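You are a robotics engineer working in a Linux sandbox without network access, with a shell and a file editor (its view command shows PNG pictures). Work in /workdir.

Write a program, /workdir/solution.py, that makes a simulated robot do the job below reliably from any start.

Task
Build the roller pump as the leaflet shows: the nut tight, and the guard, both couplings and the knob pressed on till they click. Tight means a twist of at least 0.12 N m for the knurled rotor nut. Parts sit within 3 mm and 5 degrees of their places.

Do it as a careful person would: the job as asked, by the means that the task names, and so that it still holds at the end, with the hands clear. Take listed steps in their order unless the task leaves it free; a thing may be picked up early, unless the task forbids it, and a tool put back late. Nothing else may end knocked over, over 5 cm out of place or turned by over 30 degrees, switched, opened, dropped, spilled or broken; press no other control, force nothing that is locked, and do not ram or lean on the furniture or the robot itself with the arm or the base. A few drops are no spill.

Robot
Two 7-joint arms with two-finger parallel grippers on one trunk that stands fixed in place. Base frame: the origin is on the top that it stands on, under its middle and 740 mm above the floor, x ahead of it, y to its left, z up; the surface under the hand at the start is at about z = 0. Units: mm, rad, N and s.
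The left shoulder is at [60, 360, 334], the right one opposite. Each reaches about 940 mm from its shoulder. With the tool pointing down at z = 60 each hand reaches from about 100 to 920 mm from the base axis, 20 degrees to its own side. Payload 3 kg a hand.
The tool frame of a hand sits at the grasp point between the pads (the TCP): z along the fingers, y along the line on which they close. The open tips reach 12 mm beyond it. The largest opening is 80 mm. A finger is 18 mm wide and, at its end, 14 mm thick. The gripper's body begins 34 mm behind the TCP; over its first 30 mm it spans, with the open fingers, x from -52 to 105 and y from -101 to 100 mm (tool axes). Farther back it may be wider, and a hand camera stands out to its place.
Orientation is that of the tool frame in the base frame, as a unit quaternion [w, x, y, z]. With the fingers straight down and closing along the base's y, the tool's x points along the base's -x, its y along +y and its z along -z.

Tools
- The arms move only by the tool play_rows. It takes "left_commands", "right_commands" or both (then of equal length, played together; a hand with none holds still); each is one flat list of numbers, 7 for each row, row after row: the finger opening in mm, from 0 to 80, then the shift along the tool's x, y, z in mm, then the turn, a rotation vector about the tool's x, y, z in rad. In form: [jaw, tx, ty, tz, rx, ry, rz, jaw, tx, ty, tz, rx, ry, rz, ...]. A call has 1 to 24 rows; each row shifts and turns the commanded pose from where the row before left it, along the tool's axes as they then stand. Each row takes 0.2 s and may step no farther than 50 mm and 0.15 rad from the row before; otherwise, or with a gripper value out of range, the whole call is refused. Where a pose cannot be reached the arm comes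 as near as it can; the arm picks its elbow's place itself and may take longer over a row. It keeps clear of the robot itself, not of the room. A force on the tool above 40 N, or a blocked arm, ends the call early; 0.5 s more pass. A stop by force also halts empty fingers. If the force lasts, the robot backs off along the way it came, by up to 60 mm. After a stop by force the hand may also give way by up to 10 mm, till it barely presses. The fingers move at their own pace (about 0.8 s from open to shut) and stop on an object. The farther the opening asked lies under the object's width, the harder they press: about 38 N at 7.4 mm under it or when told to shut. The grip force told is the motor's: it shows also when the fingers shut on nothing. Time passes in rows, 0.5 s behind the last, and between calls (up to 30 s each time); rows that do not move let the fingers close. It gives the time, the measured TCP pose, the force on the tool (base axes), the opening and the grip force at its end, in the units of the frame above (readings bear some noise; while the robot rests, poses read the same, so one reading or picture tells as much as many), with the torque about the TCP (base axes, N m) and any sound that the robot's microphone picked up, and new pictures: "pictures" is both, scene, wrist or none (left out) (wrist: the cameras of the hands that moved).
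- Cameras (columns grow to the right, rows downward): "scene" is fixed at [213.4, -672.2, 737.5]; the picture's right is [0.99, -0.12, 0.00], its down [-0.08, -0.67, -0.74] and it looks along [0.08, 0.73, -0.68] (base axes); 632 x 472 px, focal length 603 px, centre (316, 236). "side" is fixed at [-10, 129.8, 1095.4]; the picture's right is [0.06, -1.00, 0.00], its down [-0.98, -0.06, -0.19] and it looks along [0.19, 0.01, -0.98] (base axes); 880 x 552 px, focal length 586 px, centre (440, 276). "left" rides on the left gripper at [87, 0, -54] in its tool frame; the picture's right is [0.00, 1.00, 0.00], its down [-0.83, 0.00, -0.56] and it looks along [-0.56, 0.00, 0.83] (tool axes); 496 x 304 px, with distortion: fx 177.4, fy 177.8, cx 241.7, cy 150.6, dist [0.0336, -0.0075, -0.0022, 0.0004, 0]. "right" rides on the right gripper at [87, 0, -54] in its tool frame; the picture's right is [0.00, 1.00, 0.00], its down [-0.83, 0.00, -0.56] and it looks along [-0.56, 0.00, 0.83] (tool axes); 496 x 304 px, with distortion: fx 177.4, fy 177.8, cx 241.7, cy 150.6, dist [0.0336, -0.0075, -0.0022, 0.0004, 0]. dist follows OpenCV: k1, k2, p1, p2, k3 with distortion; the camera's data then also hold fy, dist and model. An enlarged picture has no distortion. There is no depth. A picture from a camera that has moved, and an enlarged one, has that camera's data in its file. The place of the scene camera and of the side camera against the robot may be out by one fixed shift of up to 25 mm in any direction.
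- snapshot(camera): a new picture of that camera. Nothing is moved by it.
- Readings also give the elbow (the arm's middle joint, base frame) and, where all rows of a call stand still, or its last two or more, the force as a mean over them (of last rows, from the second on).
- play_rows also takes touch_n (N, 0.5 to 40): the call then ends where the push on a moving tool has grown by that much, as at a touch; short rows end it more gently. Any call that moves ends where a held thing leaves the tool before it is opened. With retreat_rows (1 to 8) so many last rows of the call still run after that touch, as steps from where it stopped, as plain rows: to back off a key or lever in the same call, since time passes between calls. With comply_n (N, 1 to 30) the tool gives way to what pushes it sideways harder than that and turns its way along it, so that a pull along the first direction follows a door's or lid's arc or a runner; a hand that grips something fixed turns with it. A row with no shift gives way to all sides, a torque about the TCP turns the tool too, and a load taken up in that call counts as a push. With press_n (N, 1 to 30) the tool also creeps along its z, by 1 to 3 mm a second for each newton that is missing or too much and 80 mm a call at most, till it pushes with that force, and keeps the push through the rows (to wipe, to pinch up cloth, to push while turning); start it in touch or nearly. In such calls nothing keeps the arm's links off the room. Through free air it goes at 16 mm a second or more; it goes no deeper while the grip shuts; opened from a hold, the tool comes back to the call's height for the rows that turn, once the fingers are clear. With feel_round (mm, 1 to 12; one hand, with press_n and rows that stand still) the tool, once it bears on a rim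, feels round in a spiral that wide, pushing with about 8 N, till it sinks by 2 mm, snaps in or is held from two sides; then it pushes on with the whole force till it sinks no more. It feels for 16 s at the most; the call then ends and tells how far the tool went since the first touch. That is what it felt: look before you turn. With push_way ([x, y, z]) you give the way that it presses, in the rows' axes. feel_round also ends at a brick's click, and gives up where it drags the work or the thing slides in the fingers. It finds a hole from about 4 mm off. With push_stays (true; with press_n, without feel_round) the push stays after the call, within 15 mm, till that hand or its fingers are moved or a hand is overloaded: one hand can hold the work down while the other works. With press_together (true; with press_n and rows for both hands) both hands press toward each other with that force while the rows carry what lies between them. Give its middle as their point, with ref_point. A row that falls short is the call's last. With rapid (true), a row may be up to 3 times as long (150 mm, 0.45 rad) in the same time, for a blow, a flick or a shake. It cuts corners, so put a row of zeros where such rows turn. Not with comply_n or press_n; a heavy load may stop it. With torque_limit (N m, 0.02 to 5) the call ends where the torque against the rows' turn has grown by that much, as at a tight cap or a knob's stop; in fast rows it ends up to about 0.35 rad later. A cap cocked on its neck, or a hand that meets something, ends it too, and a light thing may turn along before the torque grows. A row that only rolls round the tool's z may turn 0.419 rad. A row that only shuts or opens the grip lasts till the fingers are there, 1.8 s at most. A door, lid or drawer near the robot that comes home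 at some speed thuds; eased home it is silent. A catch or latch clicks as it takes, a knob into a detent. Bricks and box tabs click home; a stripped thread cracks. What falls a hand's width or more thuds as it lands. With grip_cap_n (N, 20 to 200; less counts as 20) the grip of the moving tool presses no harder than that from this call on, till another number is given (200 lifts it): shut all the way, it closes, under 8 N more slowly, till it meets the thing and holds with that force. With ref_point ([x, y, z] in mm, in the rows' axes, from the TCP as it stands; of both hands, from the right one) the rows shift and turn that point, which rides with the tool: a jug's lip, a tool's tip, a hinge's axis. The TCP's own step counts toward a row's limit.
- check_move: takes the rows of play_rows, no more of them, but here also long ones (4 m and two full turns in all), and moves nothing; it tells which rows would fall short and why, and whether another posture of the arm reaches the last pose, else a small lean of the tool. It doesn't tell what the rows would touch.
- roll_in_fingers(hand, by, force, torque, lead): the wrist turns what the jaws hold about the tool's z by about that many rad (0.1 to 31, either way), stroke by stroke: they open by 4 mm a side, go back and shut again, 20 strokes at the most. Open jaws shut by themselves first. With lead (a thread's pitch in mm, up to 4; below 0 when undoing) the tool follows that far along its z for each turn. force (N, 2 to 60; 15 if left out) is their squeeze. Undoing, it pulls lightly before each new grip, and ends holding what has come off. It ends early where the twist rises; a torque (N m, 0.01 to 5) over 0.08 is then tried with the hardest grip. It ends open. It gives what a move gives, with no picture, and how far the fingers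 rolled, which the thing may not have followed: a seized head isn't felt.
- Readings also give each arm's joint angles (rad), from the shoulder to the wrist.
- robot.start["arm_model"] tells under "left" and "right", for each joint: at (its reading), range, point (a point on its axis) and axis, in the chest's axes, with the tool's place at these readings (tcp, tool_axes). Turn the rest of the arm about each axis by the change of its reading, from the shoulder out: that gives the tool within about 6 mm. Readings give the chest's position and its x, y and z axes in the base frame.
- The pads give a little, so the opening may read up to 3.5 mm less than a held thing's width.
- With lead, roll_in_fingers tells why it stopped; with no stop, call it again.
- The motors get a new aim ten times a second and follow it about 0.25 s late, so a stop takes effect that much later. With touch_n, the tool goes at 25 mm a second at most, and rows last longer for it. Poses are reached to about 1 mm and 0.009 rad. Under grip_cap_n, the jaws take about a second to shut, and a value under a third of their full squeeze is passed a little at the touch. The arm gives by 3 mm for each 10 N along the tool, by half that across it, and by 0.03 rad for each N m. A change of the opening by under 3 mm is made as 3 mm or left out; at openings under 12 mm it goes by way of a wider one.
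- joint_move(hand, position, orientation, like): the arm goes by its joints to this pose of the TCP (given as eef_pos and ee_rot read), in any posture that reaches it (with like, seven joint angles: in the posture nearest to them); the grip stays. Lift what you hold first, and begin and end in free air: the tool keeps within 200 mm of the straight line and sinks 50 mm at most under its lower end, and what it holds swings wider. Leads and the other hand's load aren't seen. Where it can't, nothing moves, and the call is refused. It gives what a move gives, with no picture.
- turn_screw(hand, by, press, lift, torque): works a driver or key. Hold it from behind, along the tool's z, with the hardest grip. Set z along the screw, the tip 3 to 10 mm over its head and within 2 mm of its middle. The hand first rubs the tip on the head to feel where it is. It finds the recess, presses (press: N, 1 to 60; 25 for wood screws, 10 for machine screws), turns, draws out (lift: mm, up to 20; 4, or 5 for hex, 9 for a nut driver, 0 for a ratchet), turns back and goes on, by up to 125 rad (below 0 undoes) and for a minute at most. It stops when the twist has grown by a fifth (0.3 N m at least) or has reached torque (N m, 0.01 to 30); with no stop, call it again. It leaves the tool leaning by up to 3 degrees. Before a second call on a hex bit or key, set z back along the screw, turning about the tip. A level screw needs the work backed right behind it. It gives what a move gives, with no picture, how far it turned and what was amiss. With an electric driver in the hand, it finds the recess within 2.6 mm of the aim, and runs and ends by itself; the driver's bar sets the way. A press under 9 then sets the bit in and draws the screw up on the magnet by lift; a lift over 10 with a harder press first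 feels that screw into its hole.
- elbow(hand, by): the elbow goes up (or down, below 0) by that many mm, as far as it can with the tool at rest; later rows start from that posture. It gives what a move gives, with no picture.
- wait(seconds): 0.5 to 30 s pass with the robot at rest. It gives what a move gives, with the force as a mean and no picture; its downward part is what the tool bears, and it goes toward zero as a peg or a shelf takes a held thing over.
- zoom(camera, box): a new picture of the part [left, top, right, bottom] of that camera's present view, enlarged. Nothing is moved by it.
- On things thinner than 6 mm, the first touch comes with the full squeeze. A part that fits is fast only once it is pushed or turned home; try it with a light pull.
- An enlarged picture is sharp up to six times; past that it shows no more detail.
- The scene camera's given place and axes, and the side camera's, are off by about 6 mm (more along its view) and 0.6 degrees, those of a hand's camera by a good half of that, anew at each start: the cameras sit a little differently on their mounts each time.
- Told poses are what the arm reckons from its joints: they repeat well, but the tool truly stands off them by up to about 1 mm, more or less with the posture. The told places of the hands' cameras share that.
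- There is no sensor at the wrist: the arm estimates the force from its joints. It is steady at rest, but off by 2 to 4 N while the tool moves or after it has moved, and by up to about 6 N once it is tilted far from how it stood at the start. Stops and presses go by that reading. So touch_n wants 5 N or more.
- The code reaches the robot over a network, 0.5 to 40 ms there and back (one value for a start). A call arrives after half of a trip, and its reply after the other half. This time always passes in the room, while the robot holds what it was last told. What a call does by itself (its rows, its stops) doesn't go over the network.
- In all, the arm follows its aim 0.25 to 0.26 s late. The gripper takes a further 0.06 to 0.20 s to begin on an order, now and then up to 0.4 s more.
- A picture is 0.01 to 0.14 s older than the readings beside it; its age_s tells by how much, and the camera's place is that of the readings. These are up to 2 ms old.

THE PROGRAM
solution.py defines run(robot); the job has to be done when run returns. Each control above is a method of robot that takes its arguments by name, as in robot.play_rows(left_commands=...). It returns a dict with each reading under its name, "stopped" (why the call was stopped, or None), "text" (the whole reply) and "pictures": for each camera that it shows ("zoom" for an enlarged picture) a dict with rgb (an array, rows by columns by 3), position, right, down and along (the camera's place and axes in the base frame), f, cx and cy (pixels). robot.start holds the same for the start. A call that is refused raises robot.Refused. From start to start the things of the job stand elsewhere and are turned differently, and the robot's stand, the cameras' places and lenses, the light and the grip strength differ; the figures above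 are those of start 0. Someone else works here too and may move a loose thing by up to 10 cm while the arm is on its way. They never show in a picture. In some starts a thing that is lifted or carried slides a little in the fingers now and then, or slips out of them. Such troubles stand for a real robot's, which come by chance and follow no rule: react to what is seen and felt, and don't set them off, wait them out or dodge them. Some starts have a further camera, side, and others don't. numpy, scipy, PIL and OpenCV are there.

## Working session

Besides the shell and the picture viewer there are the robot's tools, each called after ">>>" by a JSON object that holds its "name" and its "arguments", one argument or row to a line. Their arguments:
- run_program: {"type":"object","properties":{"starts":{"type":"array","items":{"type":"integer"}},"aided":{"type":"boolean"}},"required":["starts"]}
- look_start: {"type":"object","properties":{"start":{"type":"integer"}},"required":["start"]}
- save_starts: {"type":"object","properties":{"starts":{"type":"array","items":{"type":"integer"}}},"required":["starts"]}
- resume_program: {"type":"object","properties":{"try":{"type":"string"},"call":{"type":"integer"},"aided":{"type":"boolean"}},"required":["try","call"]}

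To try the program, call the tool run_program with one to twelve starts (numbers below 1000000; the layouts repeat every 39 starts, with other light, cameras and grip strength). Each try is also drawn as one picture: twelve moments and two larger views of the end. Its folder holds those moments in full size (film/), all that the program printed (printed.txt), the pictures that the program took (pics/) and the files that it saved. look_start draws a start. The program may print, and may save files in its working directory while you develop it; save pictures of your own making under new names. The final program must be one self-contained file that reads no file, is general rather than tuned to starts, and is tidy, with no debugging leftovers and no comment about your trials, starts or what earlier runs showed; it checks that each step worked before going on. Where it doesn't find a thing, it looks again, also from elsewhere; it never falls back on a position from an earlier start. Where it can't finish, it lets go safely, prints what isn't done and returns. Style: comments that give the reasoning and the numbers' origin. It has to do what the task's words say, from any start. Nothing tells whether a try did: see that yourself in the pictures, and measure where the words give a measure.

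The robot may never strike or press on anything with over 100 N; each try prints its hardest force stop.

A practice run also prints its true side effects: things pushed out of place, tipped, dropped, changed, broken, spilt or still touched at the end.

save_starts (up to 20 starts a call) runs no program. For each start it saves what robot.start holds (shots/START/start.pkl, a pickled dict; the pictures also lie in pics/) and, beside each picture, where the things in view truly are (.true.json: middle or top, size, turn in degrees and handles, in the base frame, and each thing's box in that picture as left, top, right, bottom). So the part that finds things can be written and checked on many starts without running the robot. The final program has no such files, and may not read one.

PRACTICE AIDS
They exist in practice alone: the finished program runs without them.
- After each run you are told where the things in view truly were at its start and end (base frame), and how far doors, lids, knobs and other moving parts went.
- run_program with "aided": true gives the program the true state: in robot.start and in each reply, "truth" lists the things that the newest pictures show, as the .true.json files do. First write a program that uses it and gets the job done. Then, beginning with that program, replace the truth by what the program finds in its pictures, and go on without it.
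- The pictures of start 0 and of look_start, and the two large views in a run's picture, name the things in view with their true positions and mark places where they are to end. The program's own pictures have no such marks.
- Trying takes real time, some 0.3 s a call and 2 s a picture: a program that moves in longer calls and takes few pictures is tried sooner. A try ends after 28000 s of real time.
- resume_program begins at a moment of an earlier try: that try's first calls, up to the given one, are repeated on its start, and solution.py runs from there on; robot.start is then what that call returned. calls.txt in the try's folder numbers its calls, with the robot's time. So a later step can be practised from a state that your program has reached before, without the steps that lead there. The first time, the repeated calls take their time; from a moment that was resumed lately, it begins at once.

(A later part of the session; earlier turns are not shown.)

```bash
cd /workdir && cat src/70_planning.py src/80_bench.py
```

```text
# ---------------------------------------------------------------------------------------------
# Choosing poses, postures and ways. The robot keeps clear of itself but not of the room, so the
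# room is checked here, with the hand and the arm as clusters of balls.
# ---------------------------------------------------------------------------------------------

# Balls as x, y, z (tool frame, jaws shut) and radius. All but the fingers have 2 mm to spare.
FINGER = np.array([(x, y, z, 4) for x in (-5, 0, 5) for y in (4, 10) for z in (8, 2, -4)]
                  + [(0, 14, -16, 12), (0, 17, -29, 12)])
HAND = np.array([*((x, y, z, 22) for x in (-11, 11) for y in np.linspace(-82, 82, 9)
                   for z in (-57, -83)),
                 (92, 0, -62, 22), (62, 0, -80, 20),  # the camera and its bracket
                 (-40, -12, -69, 18), (-40, 12, -69, 18),  # the plug
                 (0, 0, -130, 48), (0, 0, -170, 55), (0, 0, -215, 62), (0, 0, -255, 62)])
RADII = np.concatenate([LINKS[:, 4], HAND[:, 3]])
# The robot refuses a pose that comes nearer than this to the foot or the column of either arm.
KEEP_OFF = ROBOT + [([block(128, 94, 0, 158, corner=85, at=(-33, 0)), post(65, 0, 334)], shift(60, y))
                    for y in (-360, 360)]
CLUTTER = ([block(2000, 2000, 0, 45)], pose())  # loose things may be anywhere on the table
# An arm stays under the mast's head, and close to the table's rear edge.
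BOUNDS = ([block(2000, 2000, 900, 2000), block(500, 2000, 0, 900, at=(-980, 0))], pose())
CHANCE = np.random.default_rng(0)
SCATTER = CHANCE.normal(size=(48, 7)) * np.linspace(0, 1, 48)[:, None] ** 0.5
SEED_SPREAD = np.array([0.7, 0.4, 0.9, 0.2, 0.9, 0.4, 0.6])
TUCKED = np.array([0, -0.4, 0, 2.3, 0, 1.25, 0])  # the hand points down, 430 mm out and 400 mm up
TOO_MUCH = 20.0  # the strain of a posture that can't be taken


def clearance(tools, opening, scene, load=()):
    """For each tool pose, the least gap from the hand and its load (points) to the scene.

    The opening of the jaws is one for all, or one for each pose.
    """
    tools = np.asarray(tools)
    body = apply_each(tools, HAND[:, :3])
    # Only fingers and load are meant to come down to the table.
    gaps = [np.minimum(gap(scene, body), body[..., 2]) - HAND[:, 3],
            gap(scene, apply_each(tools, np.reshape(load, (-1, 3))))]
    apart = np.reshape(opening, (-1, 1, 1)) / 2 * tools[:, None, :3, 1]
    for side in (-1, 1):
        centres = apply_each(tools, FINGER[:, :3] * [1, side, 1]) + side * apart
        gaps.append(gap(scene, centres) - FINGER[:, 3])
    return np.hstack(gaps).min(1)


def awkwardness(arm, tools):
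    """A quick guess at how hard each pose is for the arm, to try the likely ones first."""
    # The arm brings the point 207 mm behind the TCP from 200 to 800 mm from the shoulder.
    stretch = norm(apply_each(tools, np.array([[0, 0, -207]]))[:, 0] - arm.shoulder)
    cost = np.maximum(330 - stretch, 0) / 40 + np.maximum(stretch - 720, 0) / 20
    cost[(stretch < 200) | (stretch > 810)] = np.inf
    twist = np.array([arm.polar(tool)[2] - arm.wrist_middle for tool in tools])
    gaps = (gap(KEEP_OFF, apply_each(tools, HAND[:, :3])) - HAND[:, 3]).min(1)
    cost[gaps < 0] = np.inf
    return (cost + 0.04 * twist ** 2 + 3 * np.maximum(np.abs(twist) - 2.4, 0)
            + np.maximum(20 - gaps, 0) / 6)


def ranked(arm, tools, opening, scene, extra=0.0):
    """(cost, index) of the tool poses that touch nothing and may be in reach, easiest first."""
    tools = np.asarray(tools)
    costs = awkwardness(arm, tools) + extra
    likely = np.flatnonzero(costs < 25)
    if len(likely) == 0:
        return []
    gaps = clearance(tools[likely], np.broadcast_to(opening, len(costs))[likely], scene)
    costs = costs[likely] + 6 / np.maximum(gaps, 1)
    return sorted((cost, index) for cost, index, room in zip(costs, likely, gaps) if room > 1)


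def bulk(arm, postures):
    """For each posture, the centres of the balls of the arm and its hand."""
    return np.hstack([arm.linkage.balls(postures),
                      apply_each(arm.linkage.tools(postures), HAND[:, :3])])


class Space:
    """An arm among what it has to keep clear of: a scene, the robot's frame and the other arm."""

    def __init__(self, arm, scene, other_arm, opening=80.0, load=()):
        self.arm, self.linkage, self.scene = arm, arm.linkage, [*scene, BOUNDS]
        self.other_arm, self.opening, self.load = other_arm, opening, load

    def clearance(self, tools):
        return clearance(tools, self.opening, [*self.scene, CLUTTER], self.load)

    def gaps(self, postures):
        """For each posture, the least gap from the links to the scene, and that to the robot."""
        balls = bulk(self.arm, postures)
        links = balls[:, ELBOW:len(LINKS)]
        room = np.minimum(gap(self.scene, links), links[..., 2] - 30) - LINKS[ELBOW:, 4]
        # The robot keeps its arms 12 mm apart, and a hand 8 mm from its own upper arm.
        body = cdist(balls.reshape(-1, 3), self.other_arm) - RADII - 12
        body = body.min(1).reshape(-1, len(RADII))
        body[:, ELBOW:] = np.minimum(body, gap(KEEP_OFF, balls))[:, ELBOW:]
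        own = norm(balls[:, WRIST:, None] - balls[:, None, :ELBOW]) - RADII[:ELBOW] - 8
        body[:, WRIST:] = np.minimum(body[:, WRIST:], own.min(2))
        return room.min(1), (body - RADII).min(1)

    def follow(self, postures, poses):
        """How rows would take the arm through the poses from each of these postures.

        Returns postures and strains, each as an array of poses by starts. The strain grows as
        things get tight, and with the roll of upper arm and forearm, which puts things out of reach.
        """
        track, misses = [], []
        for tool in poses:
            postures, miss = self.linkage.solve(tool, postures, 3)
            track.append(postures)
            misses.append(miss)
        postures = np.vstack(track)
        room, body = self.gaps(postures)
        spare = np.abs(postures[:, None] - self.linkage.limits).min((1, 2))
        # Each of these reaches 1 at the last that will do.
        tight = np.max([(45 - room) / 37, (35 - body) / 32, (0.25 - spare) / 0.23,
                        np.hstack(misses) / 3], 0)
        strains = 8 * tight ** 2 + TOO_MUCH * (tight > 1) + 0.6 * norm(postures[:, [2, 4]]) ** 2
        return np.array(track), strains.reshape(len(poses), -1)

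    def easiest(self, path):
        """The posture at the first pose from which the others are easiest, and their strain."""
        _, bearing, twist = self.arm.polar(path[0])
        sense = self.linkage.sense
        seeds = [sense * bearing, 0, 0, 2.2, 0, 1.0, sense * twist] + SCATTER * SEED_SPREAD
        postures, _ = self.linkage.solve(path[0], np.clip(seeds, *self.linkage.limits), 20)
        track, strains = self.follow(postures, between(path[0], path[1:], 25, 0.14))
        best = strains.max(0).argmin()
        return track[0, best], strains[:, best].max()

    def route(self, goal, onward, most):
        """The lowest clear path for rows to the goal, or None. Low, a slipped part won't fall far.

        It must leave the arm in a posture with at most that strain, there and at the onward poses.
        """
        arm = self.arm
        wanted = min(14, self.clearance([arm.aim, goal]).min() - 1)
        for height in (0, 130, 170, 220, 300, 400):
            path = arm.way(arm.aim, goal, height)
            poses = between(arm.aim, path, 15, 0.14)
            if self.clearance(poses).min() > wanted:
                _, strains = self.follow(arm.joints[None], poses + between(goal, onward, 25, 0.14))
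                if (strains.max() < max(TOO_MUCH, strains[0, 0] + 1)
                        and strains[len(poses):].max() < most
                        and arm.reaches([*path, *onward], self.opening)):
                    return path
        return None

    def headroom(self, posture):
        """How far rows can easily raise the hand towards z = 220, and the posture up there."""
        tool = self.linkage.tools(posture)
        rises = np.linspace(0, max(220 - tool[2, 3], 0), 8)
        track, strains = self.follow(posture[None], [shift(z=rise) @ tool for rise in rises])
        last = np.cumprod(strains[:, 0] < strains[0, 0] + 3).sum() - 1
        return rises[last], track[last, 0]

    def margins(self, postures):
        """For each posture, the least gap from arm, hand and load to the scene and to the robot."""
        (room, body), tools = self.gaps(postures), self.linkage.tools(postures)
        tips = apply_each(tools, np.outer((-1, 0, 1), (0, self.opening / 2, 0)))
        own = norm(tips[:, :, None] - self.linkage.balls(postures)[:, None, :ELBOW]) - RADII[:ELBOW]
        fingers = np.minimum(own.min(2) - 40, gap(KEEP_OFF, tips) - 10).min(1)
        return np.column_stack([np.minimum(room, self.clearance(tools)), np.minimum(body, fingers)])

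    def hops(self, start, end):
        """Postures that lead clear of everything from one posture to another, or None.

        A tree of ways grows from each end, towards postures that are scattered between the ends
        and the tucked arm, till the two trees meet.
        """
        def line(a, b, step):
            return np.linspace(a, b, int(norm(b - a) / step) + 2)

        def farthest(a, b):
            """How far the arm gets from a towards b. Near the ends it makes do with their margins."""
            postures = line(a, b, 0.05)
            wanted = margins - 2 + cdist(postures, ends)[..., None] * [30, 10]
            clear = (self.margins(postures) > np.minimum(wanted.min(1), [30, 15])).all(1)
            return postures[max(np.cumprod(clear).sum() - 1, 0)]

        ends = np.array([start, end])
        margins, trees = self.margins(ends), ([[start]], [[end]])
        for k in range(500):
            aim = start + CHANCE.random() * (end - start)
            aim[1:6] += CHANCE.random() * (TUCKED - aim)[1:6]
            aim = np.clip(aim + CHANCE.normal(0, min(k / 20, 0.7), 7), *self.linkage.limits * 0.97)
            aim[1] = max(aim[1], -1)  # leaning farther back, joint_move may flip the shoulder over
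            for tree in (trees[k % 2], trees[1 - k % 2]):
                way = min(tree, key=lambda way: norm(way[-1] - aim))
                aim = farthest(way[-1], aim)
                tree.append([*way, aim])
            if np.allclose(trees[0][-1][-1], trees[1][-1][-1]):
                corners, hops = trees[0][-1] + trees[1][-1][-2::-1], [start]
                while len(corners) > 1:  # cut corners, in hops so short that joint_move goes straight
                    cut = next((j for j in range(len(corners) - 1, 1, -1)
                                if np.allclose(farthest(corners[0], corners[j]), corners[j])), 1)
                    hops += list(line(corners[0], corners[cut], 0.9)[1:])
                    corners = corners[cut:]
                return hops[1:]
        return None

    def swing(self, posture):
        """Rise, go by the joints, and come down in that posture; returns whether all went well."""
        arm = self.arm
        drop, end = self.headroom(posture)
        for _ in range(3):  # where the robot refuses one way, it may well take another
            rise, start = self.headroom(arm.joints)
            hops = self.hops(start, end)
            note('   swing', arm.side, rise, drop, hops and len(hops))  #DEV
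            if not hops or arm.move(shift(z=rise) @ arm.aim, step=20):
                return False
            if all(arm.hop(hop) for hop in hops):
                return not arm.move(shift(z=-drop) @ arm.aim, step=20, rest=1)
            if arm.reply["stopped"]:
                break
        return False



# ---------------------------------------------------------------------------------------------
# The bench: both arms, and what is known of the table
# ---------------------------------------------------------------------------------------------

class Unfinished(Exception):
    """The job can't be carried on; the text says why."""


# Places (x, y on the arm's own side) from which a camera looks straight down from 510 mm. The
# first shows the whole work area; the others show what the pump or the fingers hid from there.
LOOKOUTS = [(410, 230), (370, -20), (400, 470), (270, 60)]
HIGH = 420.0  # the hand's height at the lookouts, well over the leaflets
PARTS = [rotor, roller, plate, nut, cassette, guard, knob, inlet, outlet]


def parking(arm, work=()):
    """A posture out at the arm's side, where the other arm can pass it on its way to work.

    The shoulder is widest across the arm, so the arm points away from a place of work close by.
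    """
    distance, bearing, _ = min((arm.polar(place) for place in work), default=(np.inf, 0, 0))
    bearing = np.clip(arm.outward * bearing + HALF, 1.2, 2.6) if distance < 300 else 1.2
    return np.array([arm.linkage.sense * arm.outward * bearing, *TUCKED[1:]])


class Bench:
    def __init__(self, robot):
        self.robot = robot
        self.arms = [Arm(robot, side) for side in ("left", "right")]
        self.busy = None  # the arm that is at work
        self.fixed = [wall([]), ([block(200, 2000, 0, 280)], shift(620))]  # till leaflets are seen
        self.base = {}  # the base's pose as each arm reckons it; they differ by a millimetre
        self.loose = []  # things on the table
        self.doubted = []  # sightings that came to nothing, each with the trust that is left in it
        self.parted = None  # where the part that is being fitted last left the fingers
        self.errand = None  # the arm that was last sent somewhere, and the pose it was sent to
        self.floor = grid(*WORK_AREA, 10, 0)
        self.bare = None  # for each point of that grid, how far round it the table is bare
        self.built = [Thing(base, pose())]  # the pump so far, placed in the base's frame

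    def part_of_pump(self, kind):
        return next(thing for thing in self.built if thing.kind is kind)

    def scene(self, arm, *without):
        """All that could be touched or hide something, as a list of (solids, pose)."""
        scene = list(self.fixed)
        if arm in self.base:
            scene += [(thing.kind.solids, self.base[arm] @ thing.place)
                      for thing in self.built if thing not in without]
        return scene + [(thing.kind.solids, thing.place)
                        for thing in self.loose if thing not in without]

    def table(self, arm):
        """The table's height as this arm reckons it."""
        return self.base[arm][2, 3] - DECK

    def space(self, arm, opening=80.0, load=(), work=()):
        """The arm's surroundings as they are, or as they will be for work at those places."""
        other, = (each for each in self.arms if each is not arm)
        posture = parking(other, work) if work else other.joints
        return Space(arm, self.scene(arm), bulk(other, posture[None])[0], opening, load)

    def go(self, arm, goal, *onward, jaw=None, load=()):
        """Go through free air to the goal; returns whether the onward poses can follow from there.

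        Rows let the upper arm and the forearm roll round by and by. Where that would cramp the
        arm, it goes by its joints instead; with a load it is slower to do so, as that goes higher.
        """
        self.errand = arm, goal
        arm.jaw = arm.jaw if jaw is None else jaw
        space = self.space(arm, max(arm.jaw, arm.width), load)
        posture, strain = space.easiest([goal, *onward])
        path = space.route(goal, onward, min(strain + (6 if len(load) else 2), TOO_MUCH))
        note('   go', arm.side, goal[:3, 3], strain, 'rows' if path else ('swing', posture))  #DEV
        # A load goes at 100 mm a second, so that it isn't thrown far if it slips.
        stopped = path and arm.move(*path, step=20 if len(load) else 40, rest=1)
        if stopped and "robot's body" not in stopped:
            return False
        by_rows = path and arm.is_at(goal, 15)
        if not (by_rows or strain < TOO_MUCH and space.swing(posture)):
            return False
        if not arm.is_at(goal, 2.5):  # after a stop, the aim is known only to a degree or so
            arm.move(goal, rest=1)
        return arm.is_at(goal, 4) and (by_rows or arm.reaches([goal, *onward], space.opening))

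    def use(self, arm, *work):
        """Park the other arm, out of this one's way."""
        self.busy = arm
        for other in self.arms:
            posture = parking(other, work)
            if other is not arm and np.abs(other.joints - posture).max() > 0.2:
                if not self.space(other).swing(posture):
                    self.go(other, other.linkage.tools(posture))

    def overlook(self, arm, lookout):
        """Go to a lookout; returns the whole view and four enlarged quarters, or nothing."""
        x, y = lookout[0], arm.outward * lookout[1]
        # The hand leans by as much as the camera is tilted on it.
        if not self.go(arm, hand_pose((x, y, HIGH), tilt=0.65), jaw=80):
            return []
        views = [arm.look(ball((x, y, 0), 900))]
        for ahead, aside in itertools.product((120, 420), (y - 170, y + 170)):
            corners = grid((ahead - 160, aside - 200), (ahead + 160, aside + 200), 80, 0)
            views.append(arm.look(corners.reshape(-1, 3)))
        return views

    def survey(self):
        """Find the leaflets and the base, calibrate both cameras on it, then find the parts."""
        TAG[0] = 'survey'  #DEV
        for arm in self.arms:  # the hands may start close together, so each goes to its own side
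            arm.move(shift(z=HIGH - arm.aim[2, 3]) @ arm.aim,
                     pose((LOOKOUTS[0][0], arm.shoulder[1], HIGH), arm.aim[:3, :3]))
        views = [view for arm in self.arms for view in self.overlook(arm, LOOKOUTS[0])]
        leaflets = find_leaflets(views[::5])
        self.fixed = [wall(leaflets), *((LEAFLET, place) for place in leaflets)]
        views = [view for k, view in enumerate(views) if k % 5]
        for lookout, arm in itertools.product(LOOKOUTS[1:], self.arms):
            found = sightings([base], views, self.fixed + ROBOT)
            if found and found[0].score > 0.55:
                break
            self.use(arm)
            views += self.overlook(arm, lookout)[1:]
        else:
            raise Unfinished("the pump's base was not found")
        self.base = {arm: found[0].place for arm in self.arms}
        for arm in self.arms:
            self.use(arm, self.base[arm])
            if not (self.calibrate(arm) or self.calibrate(arm)):
                raise Unfinished(f"the {arm.side} camera could not be calibrated on the base")
        self.take_stock(views)

    def circle(self, arm, middle, radius, count):
        """Views of a place on the pump from all round, the hand leaning this way and that."""
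        views = []
        bearing = np.arctan2(*(middle - arm.shoulder)[1::-1])
        choices = list(itertools.product((0, -0.3, 0.3), (-0.3, 0, 0.3, 0.6)))
        for k, twist in enumerate(np.linspace(-2.1, 2.1, count) + arm.wrist_middle):
            # The place lies 100 mm beyond the finger tips, a little towards the camera.
            tools = [hand_pose(middle, bearing - twist + yaw, tilt) @ shift(-25, 0, -110)
                     for yaw, tilt in choices]
            liking = [abs(yaw) + 3 * abs(tilt - (0.6 if k % 2 else -0.3)) for yaw, tilt in choices]
            for _, index in ranked(arm, tools, 80, self.scene(arm), liking)[:5]:
                if self.go(arm, tools[index], jaw=80):
                    views.append(arm.look(ball(middle, radius)))
                    break
        return views

    def calibrate(self, arm):
        """Find how the hand's camera truly sits, from views of the base; returns whether it did.

        An error of the mount turns with the hand while the base stays put, which tells the two
        apart; the leaning views do so for the error along the tool.
        """
        TAG[0] = 'calibrate'  #DEV
        place = self.base[arm]
        views = self.circle(arm, apply(place, (15, 0, 0)), 85, 6)
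        if len(views) < 3:
            return False
        offsets = []
        for view in views:
            # The camera may be 15 mm out. Along its view, that shows only in the ring's size.
            tries = [fit(BASE, slide(BASE, shift(*view.pose[:3, 2] * depth) @ place, view, 16),
                         [view], (5, 5, 5, 0, 0, 0.05), 3) for depth in range(-15, 16, 6)]
            seen = max(tries, key=lambda each: support(BASE, each, [view]))
            offsets += list(seen[:3, 3] - place[:3, 3])
        system = np.vstack([np.hstack([np.eye(3), -view.pose[:3, :3]]) for view in views])
        error = np.linalg.solve(system.T @ system + 0.01 * np.eye(6), system.T @ offsets)
        arm.camera.mount = arm.camera.mount @ shift(*error[3:])
        self.base[arm] = fit(BASE, shift(*error[:3]) @ place, views, (2, 2, 2, 0.003, 0.003, 0.03),
                             2.5, mount_freedom=(2, 2, 2, 0.01, 0.01, 0.01))
        note('calibrated', arm.side, len(views), 'first', error, 'mount', (inverse(arm.camera.told) @ arm.camera.mount)[:3, 3], np.degrees(rotation_vector(inverse(arm.camera.told) @ arm.camera.mount)), 'base', self.base[arm][:3, 3], np.degrees(heading(self.base[arm])), [round(support(BASE, self.base[arm], [view]), 2) for view in views])  #DEV
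        return support(BASE, self.base[arm], views) > 0.6

    def take_stock(self, views):
        """Find the parts that are still to be fitted, and the bare places, in these views."""
        arm, fitted = self.arms[0], [thing.kind for thing in self.built]
        self.loose = []
        scene = self.scene(arm) + ROBOT
        wanted = [kind for kind in PARTS if fitted.count(kind) < (len(PINS) if kind is roller else 1)]
        self.loose = sightings(wanted, views, scene)
        wood = np.zeros(self.floor.shape[:2], bool)
        for view in views:
            seen = shows(view, self.floor.reshape(-1, 3), scene).reshape(wood.shape)
            wood |= seen & (view.sample(colours(view, scene)["not wood"], view.project(self.floor)) == 0)
        self.bare = 10 * cv2.distanceTransform(np.pad(np.uint8(wood), 1), cv2.DIST_L2, 5)[1:-1, 1:-1]
        note('loose', *[f'{t.kind.name[:3]}{t.middle[0]:.0f},{t.middle[1]:.0f}' + ('L' if t.lying else 'U' if lean(t.place) > 2 else '') + f':{t.score:.2f}' for t in self.loose])  #DEV

    def trust(self, thing):
        """1 for a fresh sighting, and less for each time that it has already come to nothing."""
        return np.prod([left for other, left in self.doubted
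                        if other.kind is thing.kind and norm(other.middle - thing.middle) < 10])

    def seek(self, kind):
        """The likeliest loose part of a kind. While there is none or a doubtful one, look again."""
        def belief(thing):
            near = self.parted is not None and norm(thing.middle[:2] - self.parted[:2]) < 150
            return thing.score * (1.5 if near else 1) * self.trust(thing)

        def best():
            return max((thing for thing in self.loose if thing.kind is kind), key=belief,
                       default=None)

        views = []
        for lookout in LOOKOUTS:
            if best() and self.trust(best()) > 0.5:
                break
            TAG[0] = 'seek'  #DEV
            for arm in self.arms:
                self.use(arm)
                views += self.overlook(arm, lookout)[1:]
            self.take_stock(views)
        if not best() or self.trust(best()) < 0.02:
            raise Unfinished(f"no {kind.name} was found that could be taken")
        return best()
```

```bash
cd /workdir && cat src/85_grips.py src/87_handling.py
```

```text
# ---------------------------------------------------------------------------------------------
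# Grips
# ---------------------------------------------------------------------------------------------

ROUND = np.arange(24) * WHOLE / 24
SQUARE, EITHER_WAY = ROUND[::6], ROUND[::12]
SPARE = 12.0  # the jaws come this much wider than the part
RELEASE = 4.0  # and let go this much wider, since there is little room on the pump

# A stance is the hand's tilt, how far it hangs back so that only the pads' tips take the part, and
# how far it stays up. Beyond the leaning ones the hand meets the table.
UPRIGHT = [(0, 0, 0)]
LEANING = [(tilt, 0, 0) for tilt in (-0.45, -0.25, 0, 0.3, 0.55, 0.7, 0.85)]
REACHING = [(-0.45, 6, 0), (0.85, 5, 0), (1.0, 0, 4), (1.0, 5, 4)]
CRAMPED = list(itertools.product((-0.45, -0.25, -0.1, 0.1, 0.3, 0.55, 0.85), (0, 3, 6), (2, 4, 6)))
TIP_OVER = 1.28  # from the first leaning stance to the last; from there a part falls on by itself


@dataclass
class Pinch:
    """Two opposite faces of a part that the pads can take."""
    width: float
    span: tuple  # the heights between which the pads may lie
    yaws: np.ndarray  # the hand's turns against the part
    at: tuple = (0, 0)
    cost: float = 0.0


PINCHES = {
    rotor: [Pinch(13.8, (10, 26), SQUARE), Pinch(48, (1.4, 8), SQUARE, cost=1)],
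    roller: [Pinch(20, (3, 15), ROUND)],
    plate: [Pinch(48, (1.4, 6.6), SQUARE)],
    nut: [Pinch(24, (3, 14), ROUND)],
    # By the block, either way across, or by the wall above the hose.
    cassette: [Pinch(52, (24, 39), EITHER_WAY, (60, 0)),
               Pinch(32, (29, 39), EITHER_WAY + QUARTER, (58, 0), 1),
               *(Pinch(6, (29, 39), EITHER_WAY + QUARTER + a, 45 * np.array([np.cos(a), np.sin(a)]), 3)
                 for a in ROUND[4:21:2])],
    guard: [Pinch(36, (10, 23), ROUND)],
    knob: [Pinch(26, (3, 15), ROUND)],
    # Leaning pads reach 13 mm below their middle, so they take a coupling by its body's top.
    inlet: [Pinch(17, (3, 22), ROUND)],
    outlet: [Pinch(17, (3, 22), ROUND)]}


@dataclass(eq=False)
class Grip:
    """A tool pose in the frame of a part, the part's width there, and how little it is liked."""
    tool: np.ndarray
    width: float
    cost: float
    rough: bool = False  # the pads meet no faces, so the part turns as they close

    def holds(self, arm):
        """Whether the jaws stand at the part's width, less the millimetre that the pads give."""
        return (5 if self.rough else self.width - 3.5) < arm.width < self.width + 1.5


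def grip_pose(point, yaw, stance):
    """The tool pose that has the pads over the point, and their lowest corner level with it.

    A pad is taken as a square of 18 mm, with its middle 3 mm beyond the TCP.
    """
    tilt, back, up = stance
    up += 9 * (np.cos(tilt) + abs(np.sin(tilt)))
    return (upright(*point, yaw) @ shift(np.copysign(back, tilt), 0, up)
            @ hand_pose((0, 0, 0), 0, tilt) @ shift(z=-3))


def stance_cost(stance):
    tilt, back, up = stance
    return abs(tilt) + (back + up) / 2


def lowest_grip(thing):
    """The height down to which the pads may come: just clear of what the thing rests on."""
    return apply(thing.place, thing.kind.hull)[:, 2].min() - SKIN + 1.4


def grips_for(thing, stances):
    """All ways to take the thing by two faces as it rests, with the jaws level."""
    grips, lowest = [], lowest_grip(thing)
    for pinch in PINCHES[thing.kind]:
        ends = apply(thing.place, [(*pinch.at, z) for z in pinch.span])
        point = *ends.mean(0)[:2], max(ends[:, 2].min() - 9 * thing.lying, lowest)
        for yaw, stance in itertools.product(pinch.yaws, stances):
            x, y, z = (thing.place @ turn(z=yaw))[:3, 1]
            if abs(z) < 0.1:
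                tool = inverse(thing.place) @ grip_pose(point, np.arctan2(-x, y), stance)
                grips.append(Grip(tool, pinch.width, pinch.cost + stance_cost(stance)))
    return grips


def rough_grips(thing, stances):
    """Ways to take the whole thing between the jaws, from any side."""
    grips, hull = [], apply(thing.place, thing.kind.hull)
    for yaw in ROUND:
        seen = apply(turn(z=-yaw), hull)
        low, high = seen.min(0), seen.max(0)
        point = *apply(turn(z=yaw), (low + high) / 2)[:2], lowest_grip(thing)
        width = high[1] - low[1] + 2 * SKIN
        if width + SPARE <= 80:
            grips += [Grip(inverse(thing.place) @ grip_pose(point, yaw, stance), width,
                           3 + stance_cost(stance), rough=True) for stance in stances]
    return grips


def tipped(thing, grip):
    """The thing's pose once the hand has leaned over from this grip to the other side."""
    tool = thing.place @ grip.tool
    return tool @ turn(y=-np.copysign(TIP_OVER, tool[2, 0])) @ inverse(grip.tool)


def tipping_grips(thing):
    """The grips with which a part that has fallen over can be tipped back by one face."""
    return [grip for grip in grips_for(thing, (LEANING[0], LEANING[-1]))
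            if lean(tipped(thing, grip)) < lean(thing.place) - 1]


def descent(take):
    """The poses that lead down to a grip. From the first, the camera has a clear view of it."""
    return [shift(z=35) @ take @ shift(z=-45), shift(z=35) @ take, take]


# ---------------------------------------------------------------------------------------------
# Taking things up and putting them down
# ---------------------------------------------------------------------------------------------

class Mishap(Exception):
    """One try at a step went wrong; it may be tried again."""


LIFT = 60.0  # a carried part's foot passes over the tallest loose part, the 49 mm cassette


@dataclass
class Plan:
    cost: float
    arm: Arm
    thing: Thing
    grip: Grip
    goal: np.ndarray  # the part's pose where it is let go


def unseen(arm, tool, kind, place, scene):
    """The share of a part that the scene hides from the hand's camera."""
    eye = apply(tool, arm.camera.mount[:3, 3])
    return hidden_by(scene, apply(place, kind.hull[::7]), eye).mean()


def resting_at(spots, kind, turned):
    """Poses of a part that is turned like that, but faces any way, at the spots; and their costs."""
    rest = kind.resting(pose(axes=turned[:3, :3]))
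    return (np.array([upright(*point, yaw) @ rest for point, _ in spots for yaw in ROUND[::2]]),
            np.repeat([cost for _, cost in spots], 12))


class Handling(Bench):
    def __init__(self, robot):
        super().__init__(robot)
        self.carried = None  # the plan for the part that is in the fingers
        self.takers = self.arms  # the arms that have the part's seat in easy reach
        self.failed = []  # errands that went wrong with this part

    def dislike(self, arm, tools):
        """A cost for each tool pose that is like one where this arm has already failed."""
        costs = np.zeros(len(tools))
        for change in (tools - tool for other, tool in self.failed if other is arm):
            alike = norm(change[:, :3, :3].reshape(-1, 9)) < 0.6  # turned by less than 25 degrees
            costs += (norm(change[:, :3, 3]) < 100) * (1 + 3 * alike)
        return costs

    def options(self, arm, thing, grips, goals_for):
        """Plans for bringing the thing to a goal that touch nothing, with a guess at their cost.

        `goals_for(arm, grip)` gives the poses in which the thing may end, and a cost for each.
        """
        plans, scene, kind = [], self.scene(arm, thing), thing.kind
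        takes = np.array([thing.place @ grip.tool for grip in grips])
        for cost, i in ranked(arm, takes, [grip.width + SPARE for grip in grips], self.scene(arm),
                              [grip.cost for grip in grips] + self.dislike(arm, takes)):
            grip = grips[i]
            goals, costs = goals_for(arm, grip)
            puts = goals @ grip.tool
            cost += 5 * unseen(arm, takes[i], kind, thing.place, scene) + (arm is not self.busy)
            for more, j in ranked(arm, puts, grip.width + RELEASE, scene,
                                  costs + self.dislike(arm, puts))[:3]:
                more += 3 * unseen(arm, puts[j], kind, goals[j], scene)
                plans.append(Plan(cost + more, arm, thing, grip, goals[j]))
        return plans

    def choose(self, thing, grips, height, goals_for, most=np.inf):
        """The easiest plan for either arm, if it costs less than `most`, else None.

        The part comes down on its goal from that height.
        """
        @functools.cache
        def taking(arm, grip):
            first, *down = descent(thing.place @ grip.tool)
            if clearance(between(first, down, 12, 1), grip.width + SPARE, self.scene(arm)).min() < 1:
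                return TOO_MUCH
            space = self.space(arm, work=[thing.place])
            return space.easiest([first, *down, shift(z=LIFT) @ down[-1]])[1]

        plans = [plan for arm in self.arms if grips
                 for plan in self.options(arm, thing, grips, goals_for)]
        best, least = None, most
        for plan in sorted(plans, key=lambda plan: plan.cost):
            if plan.cost + (best is not None) > least:
                break
            strain, put = taking(plan.arm, plan.grip), plan.goal @ plan.grip.tool
            if strain < min(TOO_MUCH, least - plan.cost):
                space = self.space(plan.arm, work=[thing.place, plan.goal])
                more = space.easiest([shift(z=height) @ put, put])[1]
                if more < min(TOO_MUCH, least - plan.cost - strain):
                    best, least = plan, plan.cost + strain + more
        note('  plan', *((best.arm.side, best.cost, least, thing.middle, best.goal[:3, 3], best.grip.width, best.grip.cost, np.pi - lean(best.goal @ best.grip.tool)) if best else ('none', len(plans))))  #DEV
        return best

    def doubt(self, thing, reason, trust=0.8):
        """The mishap to raise where a thing wasn't as it had been seen; it is looked for again."""
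        self.doubted.append((thing, trust))
        self.loose = []
        return Mishap(f"the {thing.kind.name} {reason}")

    def confirm(self, arm, thing):
        """Look closely at a thing and correct its pose; returns the view."""
        kind, scene = thing.kind, self.scene(arm, thing)
        TAG[0] = 'pick ' + kind.name; STATE['place'] = thing.place  #DEV
        view = arm.look(ball(thing.middle, kind.radius + 16))
        seen = settle(kind, thing.place, view, 6, scene)
        note('  hover', seen.middle - thing.middle, seen.score)  #DEV
        if HALF in kind.leans:  # from far above, both ways up look much the same
            flipped = settle(kind, thing.place @ shift(z=kind.height) @ turn(y=HALF), view, 6, scene)
            note('  flipped', flipped.score)  #DEV
            if flipped.score > max(seen.score + 0.1, 0.45):
                thing.place = flipped.place
                raise Mishap(f"the {kind.name} is the other way up")
        if seen.score < 0.45:
            raise self.doubt(thing, "is not where it was seen", 0.3)
        thing.place = seen.place
        return view

    def pick(self, plan):
        """Take the thing up; its pose in the tool frame is left in the arm's `hold`."""
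        arm, thing, grip, kind = plan.arm, plan.thing, plan.grip, plan.thing.kind
        self.use(arm, thing.place, plan.goal)
        down = descent(thing.place @ grip.tool)
        if not self.go(arm, *down, shift(z=LIFT) @ down[-1], jaw=grip.width + SPARE):
            raise Mishap(f"the {kind.name} could not be reached")
        views, scene = [self.confirm(arm, thing)], self.scene(arm, thing)
        take = thing.place @ grip.tool
        arm.move(shift(z=35) @ take)
        if arm.ease(shift(z=12) @ take) or arm.ease(take) and not arm.is_at(take, 2):
            raise self.doubt(thing, "or something near it was in the hand's way")
        STATE['place'] = thing.place  #DEV
        views.append(arm.look(ball(thing.middle, kind.radius + 12)))
        turns = 0.03 if kind.period or thing.lying else 0
        place = fit(kind.solids, thing.place, views, (1, 1, 1, 0, 0, turns), 1.5, scene,
                    about=shift(*thing.middle))
        note('  down', place[:3, 3] - thing.place[:3, 3], [round(support(kind.solids, place, [v], scene), 2) for v in views], (inverse(take) @ arm.tool)[:3, 3])  #DEV
        arm.set_jaw(0)
        note('  gripped', arm.width, arm.joints)  #DEV
        if not grip.holds(arm):
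            arm.set_jaw(grip.width + SPARE)
            raise self.doubt(thing, "was not between the fingers")
        # The pads bring the part to their middle, and its faces in line with theirs.
        askew = inverse(arm.tool) @ place @ grip.tool
        arm.hold = (shift(askew[0, 3], 0, askew[2, 3]) @ turn(y=rotation_vector(askew)[1])
                    @ inverse(grip.tool))
        self.loose.remove(thing)
        self.carried = plan
        arm.move(shift(z=LIFT) @ arm.aim, step=20)
        self.feel()

    def feel(self):
        """Make sure that the carried part is still between the fingers."""
        plan = self.carried
        if not plan.grip.holds(plan.arm) or plan.arm.lost_load:
            self.carried, self.parted = None, plan.arm.tool[:3, 3]
            self.loose = []  # it may have knocked other things about
            raise Mishap(f"the {plan.thing.kind.name} slipped out of the fingers")

    def carry(self, place, height):
        """Bring the carried part to that height over a pose; returns whether it got there."""
        arm, kind = self.carried.arm, self.carried.thing.kind
        put = place @ inverse(arm.hold)
        arrived = self.go(arm, shift(z=height) @ put, put, load=apply(arm.hold, kind.hull))
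        self.feel()
        return arrived

    def lower(self, place, step):
        """Ease the carried part to that pose; returns whether it got there without a touch."""
        arm = self.carried.arm
        stopped = arm.ease(place @ inverse(arm.hold), step)
        self.feel()
        return not stopped

    def let_go(self):
        """Open the fingers a little and draw back till the camera sees the whole part."""
        arm = self.busy
        if self.carried:
            arm.set_jaw(max(self.carried.grip.width + RELEASE, arm.width))
        self.carried, self.parted = None, arm.tool[:3, 3]
        arm.move(shift(z=35) @ arm.aim, step=15)
        arm.move(arm.aim @ shift(z=-30), jaw=max(arm.jaw + 26, 45), rest=3)

    def spots(self, arm, thing):
        """A few points of bare table for a thing, in easy reach for what follows; and their costs."""
        def strain(arm):
            """Easy reach is 360 to 580 mm from the shoulder, and well in front of the mast."""
            beyond = np.abs(norm(points[:, :2] - arm.shoulder[:2]) - 470) - 110
            return np.maximum(beyond, 0) / 30 + np.maximum(220 - points[:, 0], 0) / 120

        points = self.floor.reshape(-1, 3)
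        room = np.minimum(self.bare.ravel(), gap(self.scene(arm, thing), points + 4 * UP))
        room -= thing.kind.radius
        # The hand is 200 mm wide and, at a low grip, lower than the pump.
        from_pump = gap([(BASE, self.base[arm])], points + 4 * UP)
        way = norm(points - thing.middle)
        costs = (np.maximum(60 - room, 0) / 10 + np.maximum(130 - from_pump, 0) / 20 + way / 300
                 + strain(arm) + np.min([strain(taker) for taker in self.takers], 0))
        costs[(room < 15) | (way < 40)] = 1000
        best = []
        for _ in range(5):
            best.append((points[costs.argmin()] + self.table(arm) * UP, costs.min()))
            costs[norm(points - best[-1][0]) < 50] += 1000
        return best

    def staging(self, arm, thing):
        """Poses for a thing that is set down as it rests now, and what each costs then and next."""
        goals, costs = resting_at(self.spots(arm, thing), thing.kind, thing.place)
        grips = tipping_grips(thing) or grips_for(thing, UPRIGHT)
        takes = np.array([goal @ grip.tool for goal in goals for grip in grips])
        onward = np.full(len(goals), 12.0)
        for taker in self.takers if grips else ():
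            for cost, i in ranked(taker, takes, max(grip.width for grip in grips) + SPARE,
                                  self.scene(taker, thing)):
                onward[i // len(grips)] = min(onward[i // len(grips)], cost)
        return goals, costs + onward

    def put_down(self, goals):
        """Set the carried part down at the first of the poses that is in reach, else where it is."""
        arm, kind = self.carried.arm, self.carried.thing.kind
        any(self.carry(goal, LIFT) for goal in goals)
        place = arm.aim @ arm.hold
        place = shift(z=self.table(arm) + SKIN - apply(place, kind.hull)[:, 2].min()) @ place
        if self.lower(shift(z=12) @ place, 4):
            self.lower(shift(z=-1) @ place, 1.5)
        self.let_go()
        self.loose = []  # it may topple or roll, so it has to be looked for

    def fetch(self, thing):
        """Move a part to where it can be taken properly; one that has fallen over is tipped up."""
        spots = {arm: self.spots(arm, thing) for arm in self.arms}
        plan = self.choose(thing, tipping_grips(thing), LIFT,
                           lambda arm, grip: resting_at(spots[arm], thing.kind, tipped(thing, grip)))
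        goals = {arm: self.staging(arm, thing) for arm in self.arms if not plan}
        for stances in (LEANING + REACHING, CRAMPED):
            grips = grips_for(thing, stances)
            if thing.kind.period or lean(thing.place) > 0.1:
                grips += rough_grips(thing, stances)
            plan = plan or self.choose(thing, grips, LIFT, lambda arm, _: goals[arm])
        if not plan:
            raise self.doubt(thing, "is where no hand can get at it", 0.55)
        self.pick(plan)
        self.put_down([plan.goal, thing.place])

    def free_hands(self):
        """After a mishap: rise clear, and put a part that is still held on the table."""
        arm = self.busy
        arm.move(shift(z=LIFT) @ arm.aim, step=10)
        if self.carried:
            self.feel()
            thing, grip = self.carried.thing, self.carried.grip
            goals, costs = self.staging(arm, thing)
            best = ranked(arm, goals @ grip.tool, grip.width + RELEASE, self.scene(arm), costs)
            self.put_down([*(goals[i] for _, i in best[:3]), thing.place])
```

```bash
cd /workdir && cat src/90_fitting.py src/95_job.py; cat /tmp/t21.py; echo ------; cat /tmp/t22.py
```

```text
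# ---------------------------------------------------------------------------------------------
# Setting a part on the pump
# ---------------------------------------------------------------------------------------------

@dataclass(eq=False)
class Step:
    kind: Kind
    host: Kind  # the part that it goes on
    seat: tuple  # where it ends, in the host's frame
    gates: tuple  # heights over the seat at which it has to be in line with a pin or a rim
    clicks: bool = False


# In the leaflet's order.
STEPS = [Step(rotor, base, (0, 0, 1.5), (46.7, 23.5)),
         *(Step(roller, rotor, (*pin, 8), (24.7,)) for pin in PINS),
         Step(plate, rotor, (0, 0, 26.6), (20.1, 6.1)),
         Step(nut, base, (0, 0, 36.1), (12.1,)),
         Step(cassette, base, (0, 0, 0), (50, 6)),
         Step(guard, cassette, (0, 0, 34.5), (5,), True),
         Step(knob, base, (*KNOB_SHAFT, 2), (11.5,), True),
         Step(outlet, cassette, (*PORTS[outlet.name], 40.4), (8.4,), True),
         Step(inlet, cassette, (*PORTS[inlet.name], 40.4), (8.4,), True)]
OVER_GATE = 18.0  # a carry ends this far up, in case the part has slid down in the fingers
FIRM = 31.0  # N: a push fit takes up to 30, and the next millimetre still stays under the stop at 40
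TWIST = 0.2  # N m for the nut: the 0.12 asked for, and a margin for the wrist's estimate


def refit(solids, place, view, freedom, jumps, scene, about=None):
    """Fit a shape that is most likely where it was, but may have made a jump from one of the lists.

    Returns its pose and how well the picture bears that out.
    """
    starts = [place, *(best_of(solids, place, some, view, 0.4, scene) for some in jumps)]
    places = [fit(solids, start, [view], freedom, 1.0, scene, about) for start in starts]
    scores = [support(solids, each, [view], scene) for each in places]
    best = np.argmax(np.subtract(scores, [0] + [0.1] * len(jumps)))
    return places[best], scores[best]


class Fitting:
    """The carried part on its way from over the pump to its seat."""

    def __init__(self, job, step):
        self.job, self.step, self.kind = job, step, step.kind
        self.plan, self.arm = job.carried, job.carried.arm
        self.host = job.part_of_pump(step.host)
        self.host_place = job.base[self.arm] @ self.host.place
        self.seat = inverse(self.host_place) @ self.plan.goal
        self.tight = self.arm.clicked = False

    def over(self, height):
        return shift(z=height) @ self.host_place @ self.seat

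    @property
    def scene(self):
        return [*self.job.scene(self.arm, self.host), (self.host.kind.solids, self.host_place)]

    @property
    def height(self):
        """How far the part is over its seat, if it hasn't moved in the fingers."""
        return (inverse(self.over(0)) @ self.arm.tool @ self.arm.hold)[2, 3]

    @property
    def askew(self):
        """How far the host is turned from standing square on the base."""
        return wrap(heading(inverse(self.job.base[self.arm]) @ self.host_place), QUARTER)

    @property
    def fast(self):
        return self.arm.clicked if self.step.clicks else self.tight or self.kind is not nut

    def measure(self):
        """See in one picture how the part sits in the fingers and how its host stands."""
        arm, kind = self.arm, self.kind
        TAG[0] = 'gate ' + kind.name; STATE['place'] = self.host_place; STATE['hold'] = arm.hold  #DEV
        view = arm.look(np.vstack([apply(arm.tool @ arm.hold, 1.15 * kind.hull),
                                   ball(self.over(0)[:3, 3], 30)]))
        # One picture tells distance poorly, so the part is taken to slide only by its weight: round
        # the line between the pads, and downwards as the hand stands now or stood at the grip.
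        pads, take = view.tool @ shift(z=3), self.plan.thing.place @ self.plan.grip.tool
        jumps = [[shift(*-drop * up) @ pads @ turn(y=swing) @ inverse(pads)
                  for drop in np.arange(-3, 12, 0.4) for swing in np.arange(-0.3, 0.31, 0.02)]
                 for up in (UP, view.tool[:3, :3] @ take[2, :3])]
        held, score = refit(kind.solids, view.tool @ arm.hold, view,
                            (0.5, 0.3, 0.5, 0.005, 0.01, 0.005), jumps, self.scene, pads)
        note('  measure', round(self.height, 1), 'held', (inverse(view.tool) @ held)[:3, 3] - arm.hold[:3, 3], np.degrees(rotation_vector(inverse(view.tool) @ held @ inverse(arm.hold)))[1], score)  #DEV
        if score < 0.3:
            raise Mishap(f"the {kind.name} sits badly in the fingers")
        arm.hold = inverse(view.tool) @ held
        self.see_host(view, held)

    def see_host(self, view, place):
        """Correct the host's pose from a view that has the part at that place."""
        host, starts = self.host.kind, [self.host_place]
        scene = [*self.job.scene(self.arm, self.host), (self.kind.solids, place)]
        if host is rotor:  # it has 7 degrees of play either way on its shaft
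            starts += [self.host_place @ turn(z=yaw - self.askew) for yaw in (-0.1, -0.05, 0, 0.05, 0.1)]
        freedom = 0.7, 0.7, 0.3, 0, 0, 0.04 if host is rotor else 0.003
        before = self.host_place  #DEV
        self.host_place = max((fit(host.solids, start, [view], freedom, 1.5, scene) for start in starts),
                              key=lambda seen: support(host.solids, seen, [view], scene))
        note('  host', self.host_place[:3, 3] - before[:3, 3], np.degrees(heading(inverse(before) @ self.host_place)), np.degrees(self.askew), support(host.solids, self.host_place, [view], scene))  #DEV

    def pass_gate(self, gate):
        """Bring the part's hole over the pin, or its rim over the other, and a little way down."""
        for _ in range(3):
            self.job.lower(self.over(gate + 6), 4)
            self.measure()
            self.job.lower(self.over(gate + 2.5), 2)
            self.job.lower(self.over(max(gate - 5, 0)), 1.5)
            note('  passed', gate, (inverse(self.over(0)) @ self.arm.tool @ self.arm.hold)[:3, 3], self.arm.force)  #DEV
            if self.step.clicks:  # a push fit rubs from the start, so only force shows that it's on
                self.arm.push(FIRM)
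            elif self.height > gate - 2:
                self.arm.feel_for_hole()
            if self.arm.clicked or self.height < gate - 2:
                return
        raise Mishap(f"the {self.kind.name} did not go on")

    def insert(self):
        self.measure()
        for gate in self.step.gates:
            self.pass_gate(gate)
        if self.kind is plate:
            # The rotor's play is nearly the 5 degrees allowed, so the plate turns it to the middle.
            self.host_place = self.host_place @ turn(z=-self.askew)
        if not self.arm.clicked:
            self.fasten()

    def fasten(self):
        """Push the part home. The nut is run down its thread till the wrist feels it tight."""
        arm = self.arm
        self.job.lower(self.over(0), 2)
        arm.push(FIRM if self.step.clicks else TOUCH)
        note('  pressed', (inverse(self.over(0)) @ arm.tool @ arm.hold)[:3, 3], arm.force)  #DEV
        for _ in range(6 if self.kind is nut else 0):  # its 6 turns take three of these calls
            arm.roll(25, TWIST)
            note('  rolled', (inverse(self.over(0)) @ arm.tool @ arm.hold)[:3, 3], arm.width, arm.reply[arm.side + '_moment'])  #DEV
            self.tight = "torque asked" in (arm.reply["stopped"] or "")
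            if self.tight:
                break

    def inspect(self):
        """See how far over its seat the part is, if need be from other sides too."""
        def seen_in(view):
            if self.host.kind is rotor:  # opening fingers may have turned it
                self.see_host(view, self.over(0))
            return refit(kind.solids, self.over(0), view, freedom, jumps, self.scene)

        arm, kind = self.arm, self.kind
        freedom = 0.3, 0.3, 2, 0, 0, 0.05 if kind.period else 0
        jumps = [shift(z=z) for z in np.arange(-3, self.step.gates[0], 0.5)]
        TAG[0] = 'check ' + kind.name; STATE['place'] = self.over(0)  #DEV
        place, score = seen_in(arm.look(ball(self.over(kind.height / 2)[:3, 3], kind.radius + 20)))
        note('  check', (inverse(self.over(0)) @ place)[:3, 3], score, self.fast)  #DEV
        if score < 0.45:
            views = self.job.circle(arm, self.over(0)[:3, 3], kind.radius + 20, 3)
            place, score = max(map(seen_in, views), key=lambda seen: seen[1], default=(None, 0))
            note('  check again', score)  #DEV
        if score < 0.45:
            self.job.loose = []
            raise Mishap(f"the {kind.name} is not on its seat")
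        return (inverse(self.over(0)) @ place)[2, 3]

    def regrip(self, height):
        """Take hold again of a part that is on its pin, at that height, but isn't home."""
        arm, grip = self.arm, self.plan.grip
        take = self.over(height) @ grip.tool
        if (not self.job.go(arm, shift(z=35) @ take, take, jaw=grip.width + RELEASE + 2)
                or arm.ease(take) and not arm.is_at(take, 2)):
            self.job.loose = []
            raise Mishap(f"the {self.kind.name} could not be taken hold of again")
        arm.set_jaw(0)
        arm.hold, self.job.carried = inverse(grip.tool), self.plan

    def run(self):
        job, kind = self.job, self.kind
        if not job.carry(self.over(0), self.step.gates[0] + OVER_GATE):
            raise Mishap(f"the {kind.name} could not be carried to its place")
        try:
            self.insert()
        except Mishap:
            if job.carried:  # else it has slipped, and may well have fallen on to its pin
                raise
        for tries_left in (2, 1, 0):
            job.let_go()
            height = self.inspect()
            if height < 2.5 and self.fast:
                break
            if not tries_left:
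                job.loose = []
                raise Mishap(f"the {kind.name} would not go home")
            print(f"The {kind.name} is not home yet.")
            self.regrip(height)
            self.fasten()
        if self.host.kind is rotor:
            yaw = heading(inverse(job.base[self.arm]) @ self.host_place)
            self.host.place = upright(*self.host.place[:3, 3], yaw)
        job.built.append(Thing(kind, self.host.place @ self.seat))


# ---------------------------------------------------------------------------------------------
# The job
# ---------------------------------------------------------------------------------------------

class Job(Handling):
    def seat(self, arm, step):
        return self.base[arm] @ self.part_of_pump(step.host).place @ shift(*step.seat)

    def seats(self, arm, grip, step):
        """The poses in which the step's part may end, and a cost for a hand that leans there."""
        seat = self.seat(arm, step)
        yaws = np.arange(0, WHOLE - 0.01, step.kind.period) if step.kind.period else ROUND
        cost = 2 * (HALF - lean(seat @ grip.tool)) ** 2
        if step.kind is nut and arm not in self.takers:  # screwing needs room to roll the hand
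            cost = np.inf
        return np.array([seat @ turn(z=yaw) for yaw in yaws]), cost

    def direct_plan(self, thing, step, most):
        """A plan that brings the part straight to its seat, or None.

        The hand stays upright, but for a lying coupling: that it stands up on the way.
        """
        if thing.lying and thing.kind in (inlet, outlet):
            grips = grips_for(thing, LEANING)
        elif lean(thing.place) < 0.05:
            # The fingers follow the nut down its thread, and must not come to drag the plate round.
            grips = grips_for(thing, [(0, 0, 3)] if thing.kind is nut else UPRIGHT)
        else:
            return None
        return self.choose(thing, grips, step.gates[0] + OVER_GATE,
                           lambda arm, grip: self.seats(arm, grip, step), most)

    def carry_out(self, step):
        # Nearer than 330 mm to its own shoulder, a hand that points down can't turn all round.
        self.takers = [arm for arm in self.arms if arm.polar(self.seat(arm, step))[0] > 330]
        self.failed, self.parted = [], None
        most = 14  # a plan that is harder than this is only taken once moving the part was no help
        for _ in range(25):
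            try:
                note(step.kind.name)  #DEV
                thing = self.seek(step.kind)
                plan = self.direct_plan(thing, step, most)
                if plan:
                    self.pick(plan)
                    Fitting(self, step).run()
                    return
                most += 6
                self.fetch(thing)
            except (Mishap, self.robot.Refused) as mishap:
                print(f"Trying again: {mishap}.")
                note('  MISHAP', mishap)  #DEV
                self.failed.append(self.errand)
                with contextlib.suppress(Mishap):  # a part that slips now has left the hand too
                    self.free_hands()
        raise Unfinished(f"the {step.kind.name} could not be fitted")


def run(robot):
    robot = Proxy(robot)  #DEV
    job = Job(robot)
    try:
        job.survey()
        for step in STEPS:
            CHECKPOINT(job, STEPS.index(step))  #DEV
            job.carry_out(step)
    except Unfinished as reason:
        left = ", ".join(step.kind.name for step in STEPS[len(job.built) - 1:])
        print(f"Stopped, since {reason}. Not fitted: {left}.")
    job.use(None)
exec(open('/tmp/t19.py').read().split("if __name__")[0])
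def measure(kind,v,hold,lying):
    pads=v.tool@shift(z=3); P=v.tool@hold
    up2=np.cross(v.tool[:3,1],UP); up2*=np.sign(up2@-v.tool[:3,2]) if abs(v.tool[2,0])>0.1 else 1
    jumps=[[shift(*-drop*up)@pads@turn(y=swing)@inverse(pads) for drop in np.arange(-3,12,0.4) for swing in np.arange(-0.3,0.31,0.02)] for up in (UP,up2)[:1+lying]]
    return refit(kind.solids,P,v,(0.5,0.3,0.5,0.005,0.01,0.005),jumps,[],pads),up2
def err(Q,T,v):
    d=apply(Q,(0,0,0))-apply(T,(0,0,0)); return norm(d[:2]),d[2],np.degrees(rotation_vector(inverse(v.tool)@Q@inverse(T)@v.tool))[1]
rng=np.random.default_rng(0)
for run in sorted(glob.glob('runs/04[78]_*')):
    last=-5
    for v in loadrun(run[5:],'let coupling'):
        if not v.d['tag'].startswith('gate'): continue
        n=int(v.path[-7:-4]); first=n!=last+1; last=n
        if not first: continue
        hold=v.d['hold']@shift(z=-0.4); s,T,*_,th=search(COUPLING,v,hold); lying=abs(v.tool[2,0])>0.1
        (Q,sc),up2=measure(inlet,v,hold,lying); out=['%.1f %4.1f %4.1f s%.2f'%(*err(Q,T,v),sc)]
        for d in (-4*UP,-2*up2*lying,1.5*up2*lying):
            (Q,sc),_=measure(inlet,v,inverse(v.tool)@shift(*-d)@T,lying); out.append('%.1f %4.1f %4.1f s%.2f'%(*err(Q,T,v),sc))
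        print(run[14:],n,'th%3.0f %.2f'%(th,s),*out,sep=' | ')
------
exec(open('/workdir/dev/lib.py').read())
def model(L=29.4,r=8.42):
    k=L/29.4
    return [Solid([(0,0),(r-.42,0),(r,0.4),(r,13.4*k),(r-1,14.4*k),(0,14.4*k)],lines=(3,)),
     Solid([(0,14.4*k),(2.95,14.4*k),(2.95,18.4*k),(4,18.4*k),(2.95,23.4*k),(4,23.4*k),(2.8,L),(0,L)],lines=(6,)),mark(1.7,L)]
pairs=[]
for run in sorted(glob.glob('runs/04[78]_*')):
    vs=[v for v in loadrun(run[5:],'let coupling') if v.d['tag'].startswith('pick')]
    for a,b in zip(vs,vs[1:]):
        if int(b.path[-7:-4])==int(a.path[-7:-4])+1 and norm(a.eye-b.eye)<120 and lean(b.d['place'])>1: pairs.append((a,b))
print(len(pairs))
for L,r in ((29.4,8.42),(29.2,8.42),(29.0,8.42),(29.2,8.52)):
    m=model(L,r); res=[]
    for a,b in pairs:
        P=b.d['place']@shift(z=-.3); mid=shift(*apply(P,(0,0,14)))
        P=fit(m,P,[a,b],(1,1,1,0,0,.03),1.0,about=mid); mid=shift(*apply(P,(0,0,14)))
        Q=fit(m,P,[b],(2,2,2,0,0,.03),0.5,about=mid); ray=mid[:3,3]-b.eye; ray/=norm(ray)
        res.append((abs(ray@P[:3,2]),(Q[:3,3]-P[:3,3])@ray,apply(P,(0,0,14))[2],support(m,P,[a,b])))
    res=np.array(res); side=res[:,0]<0.45
    print(L,r,'side',side.sum(),res[side,1].mean().round(2),res[side,1].std().round(2),'end',res[~side,1].mean().round(2),res[~side,1].std().round(2),'z',res[:,2].mean().round(2),res[:,2].std().round(2),'s',res[:,3].mean().round(3))
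```

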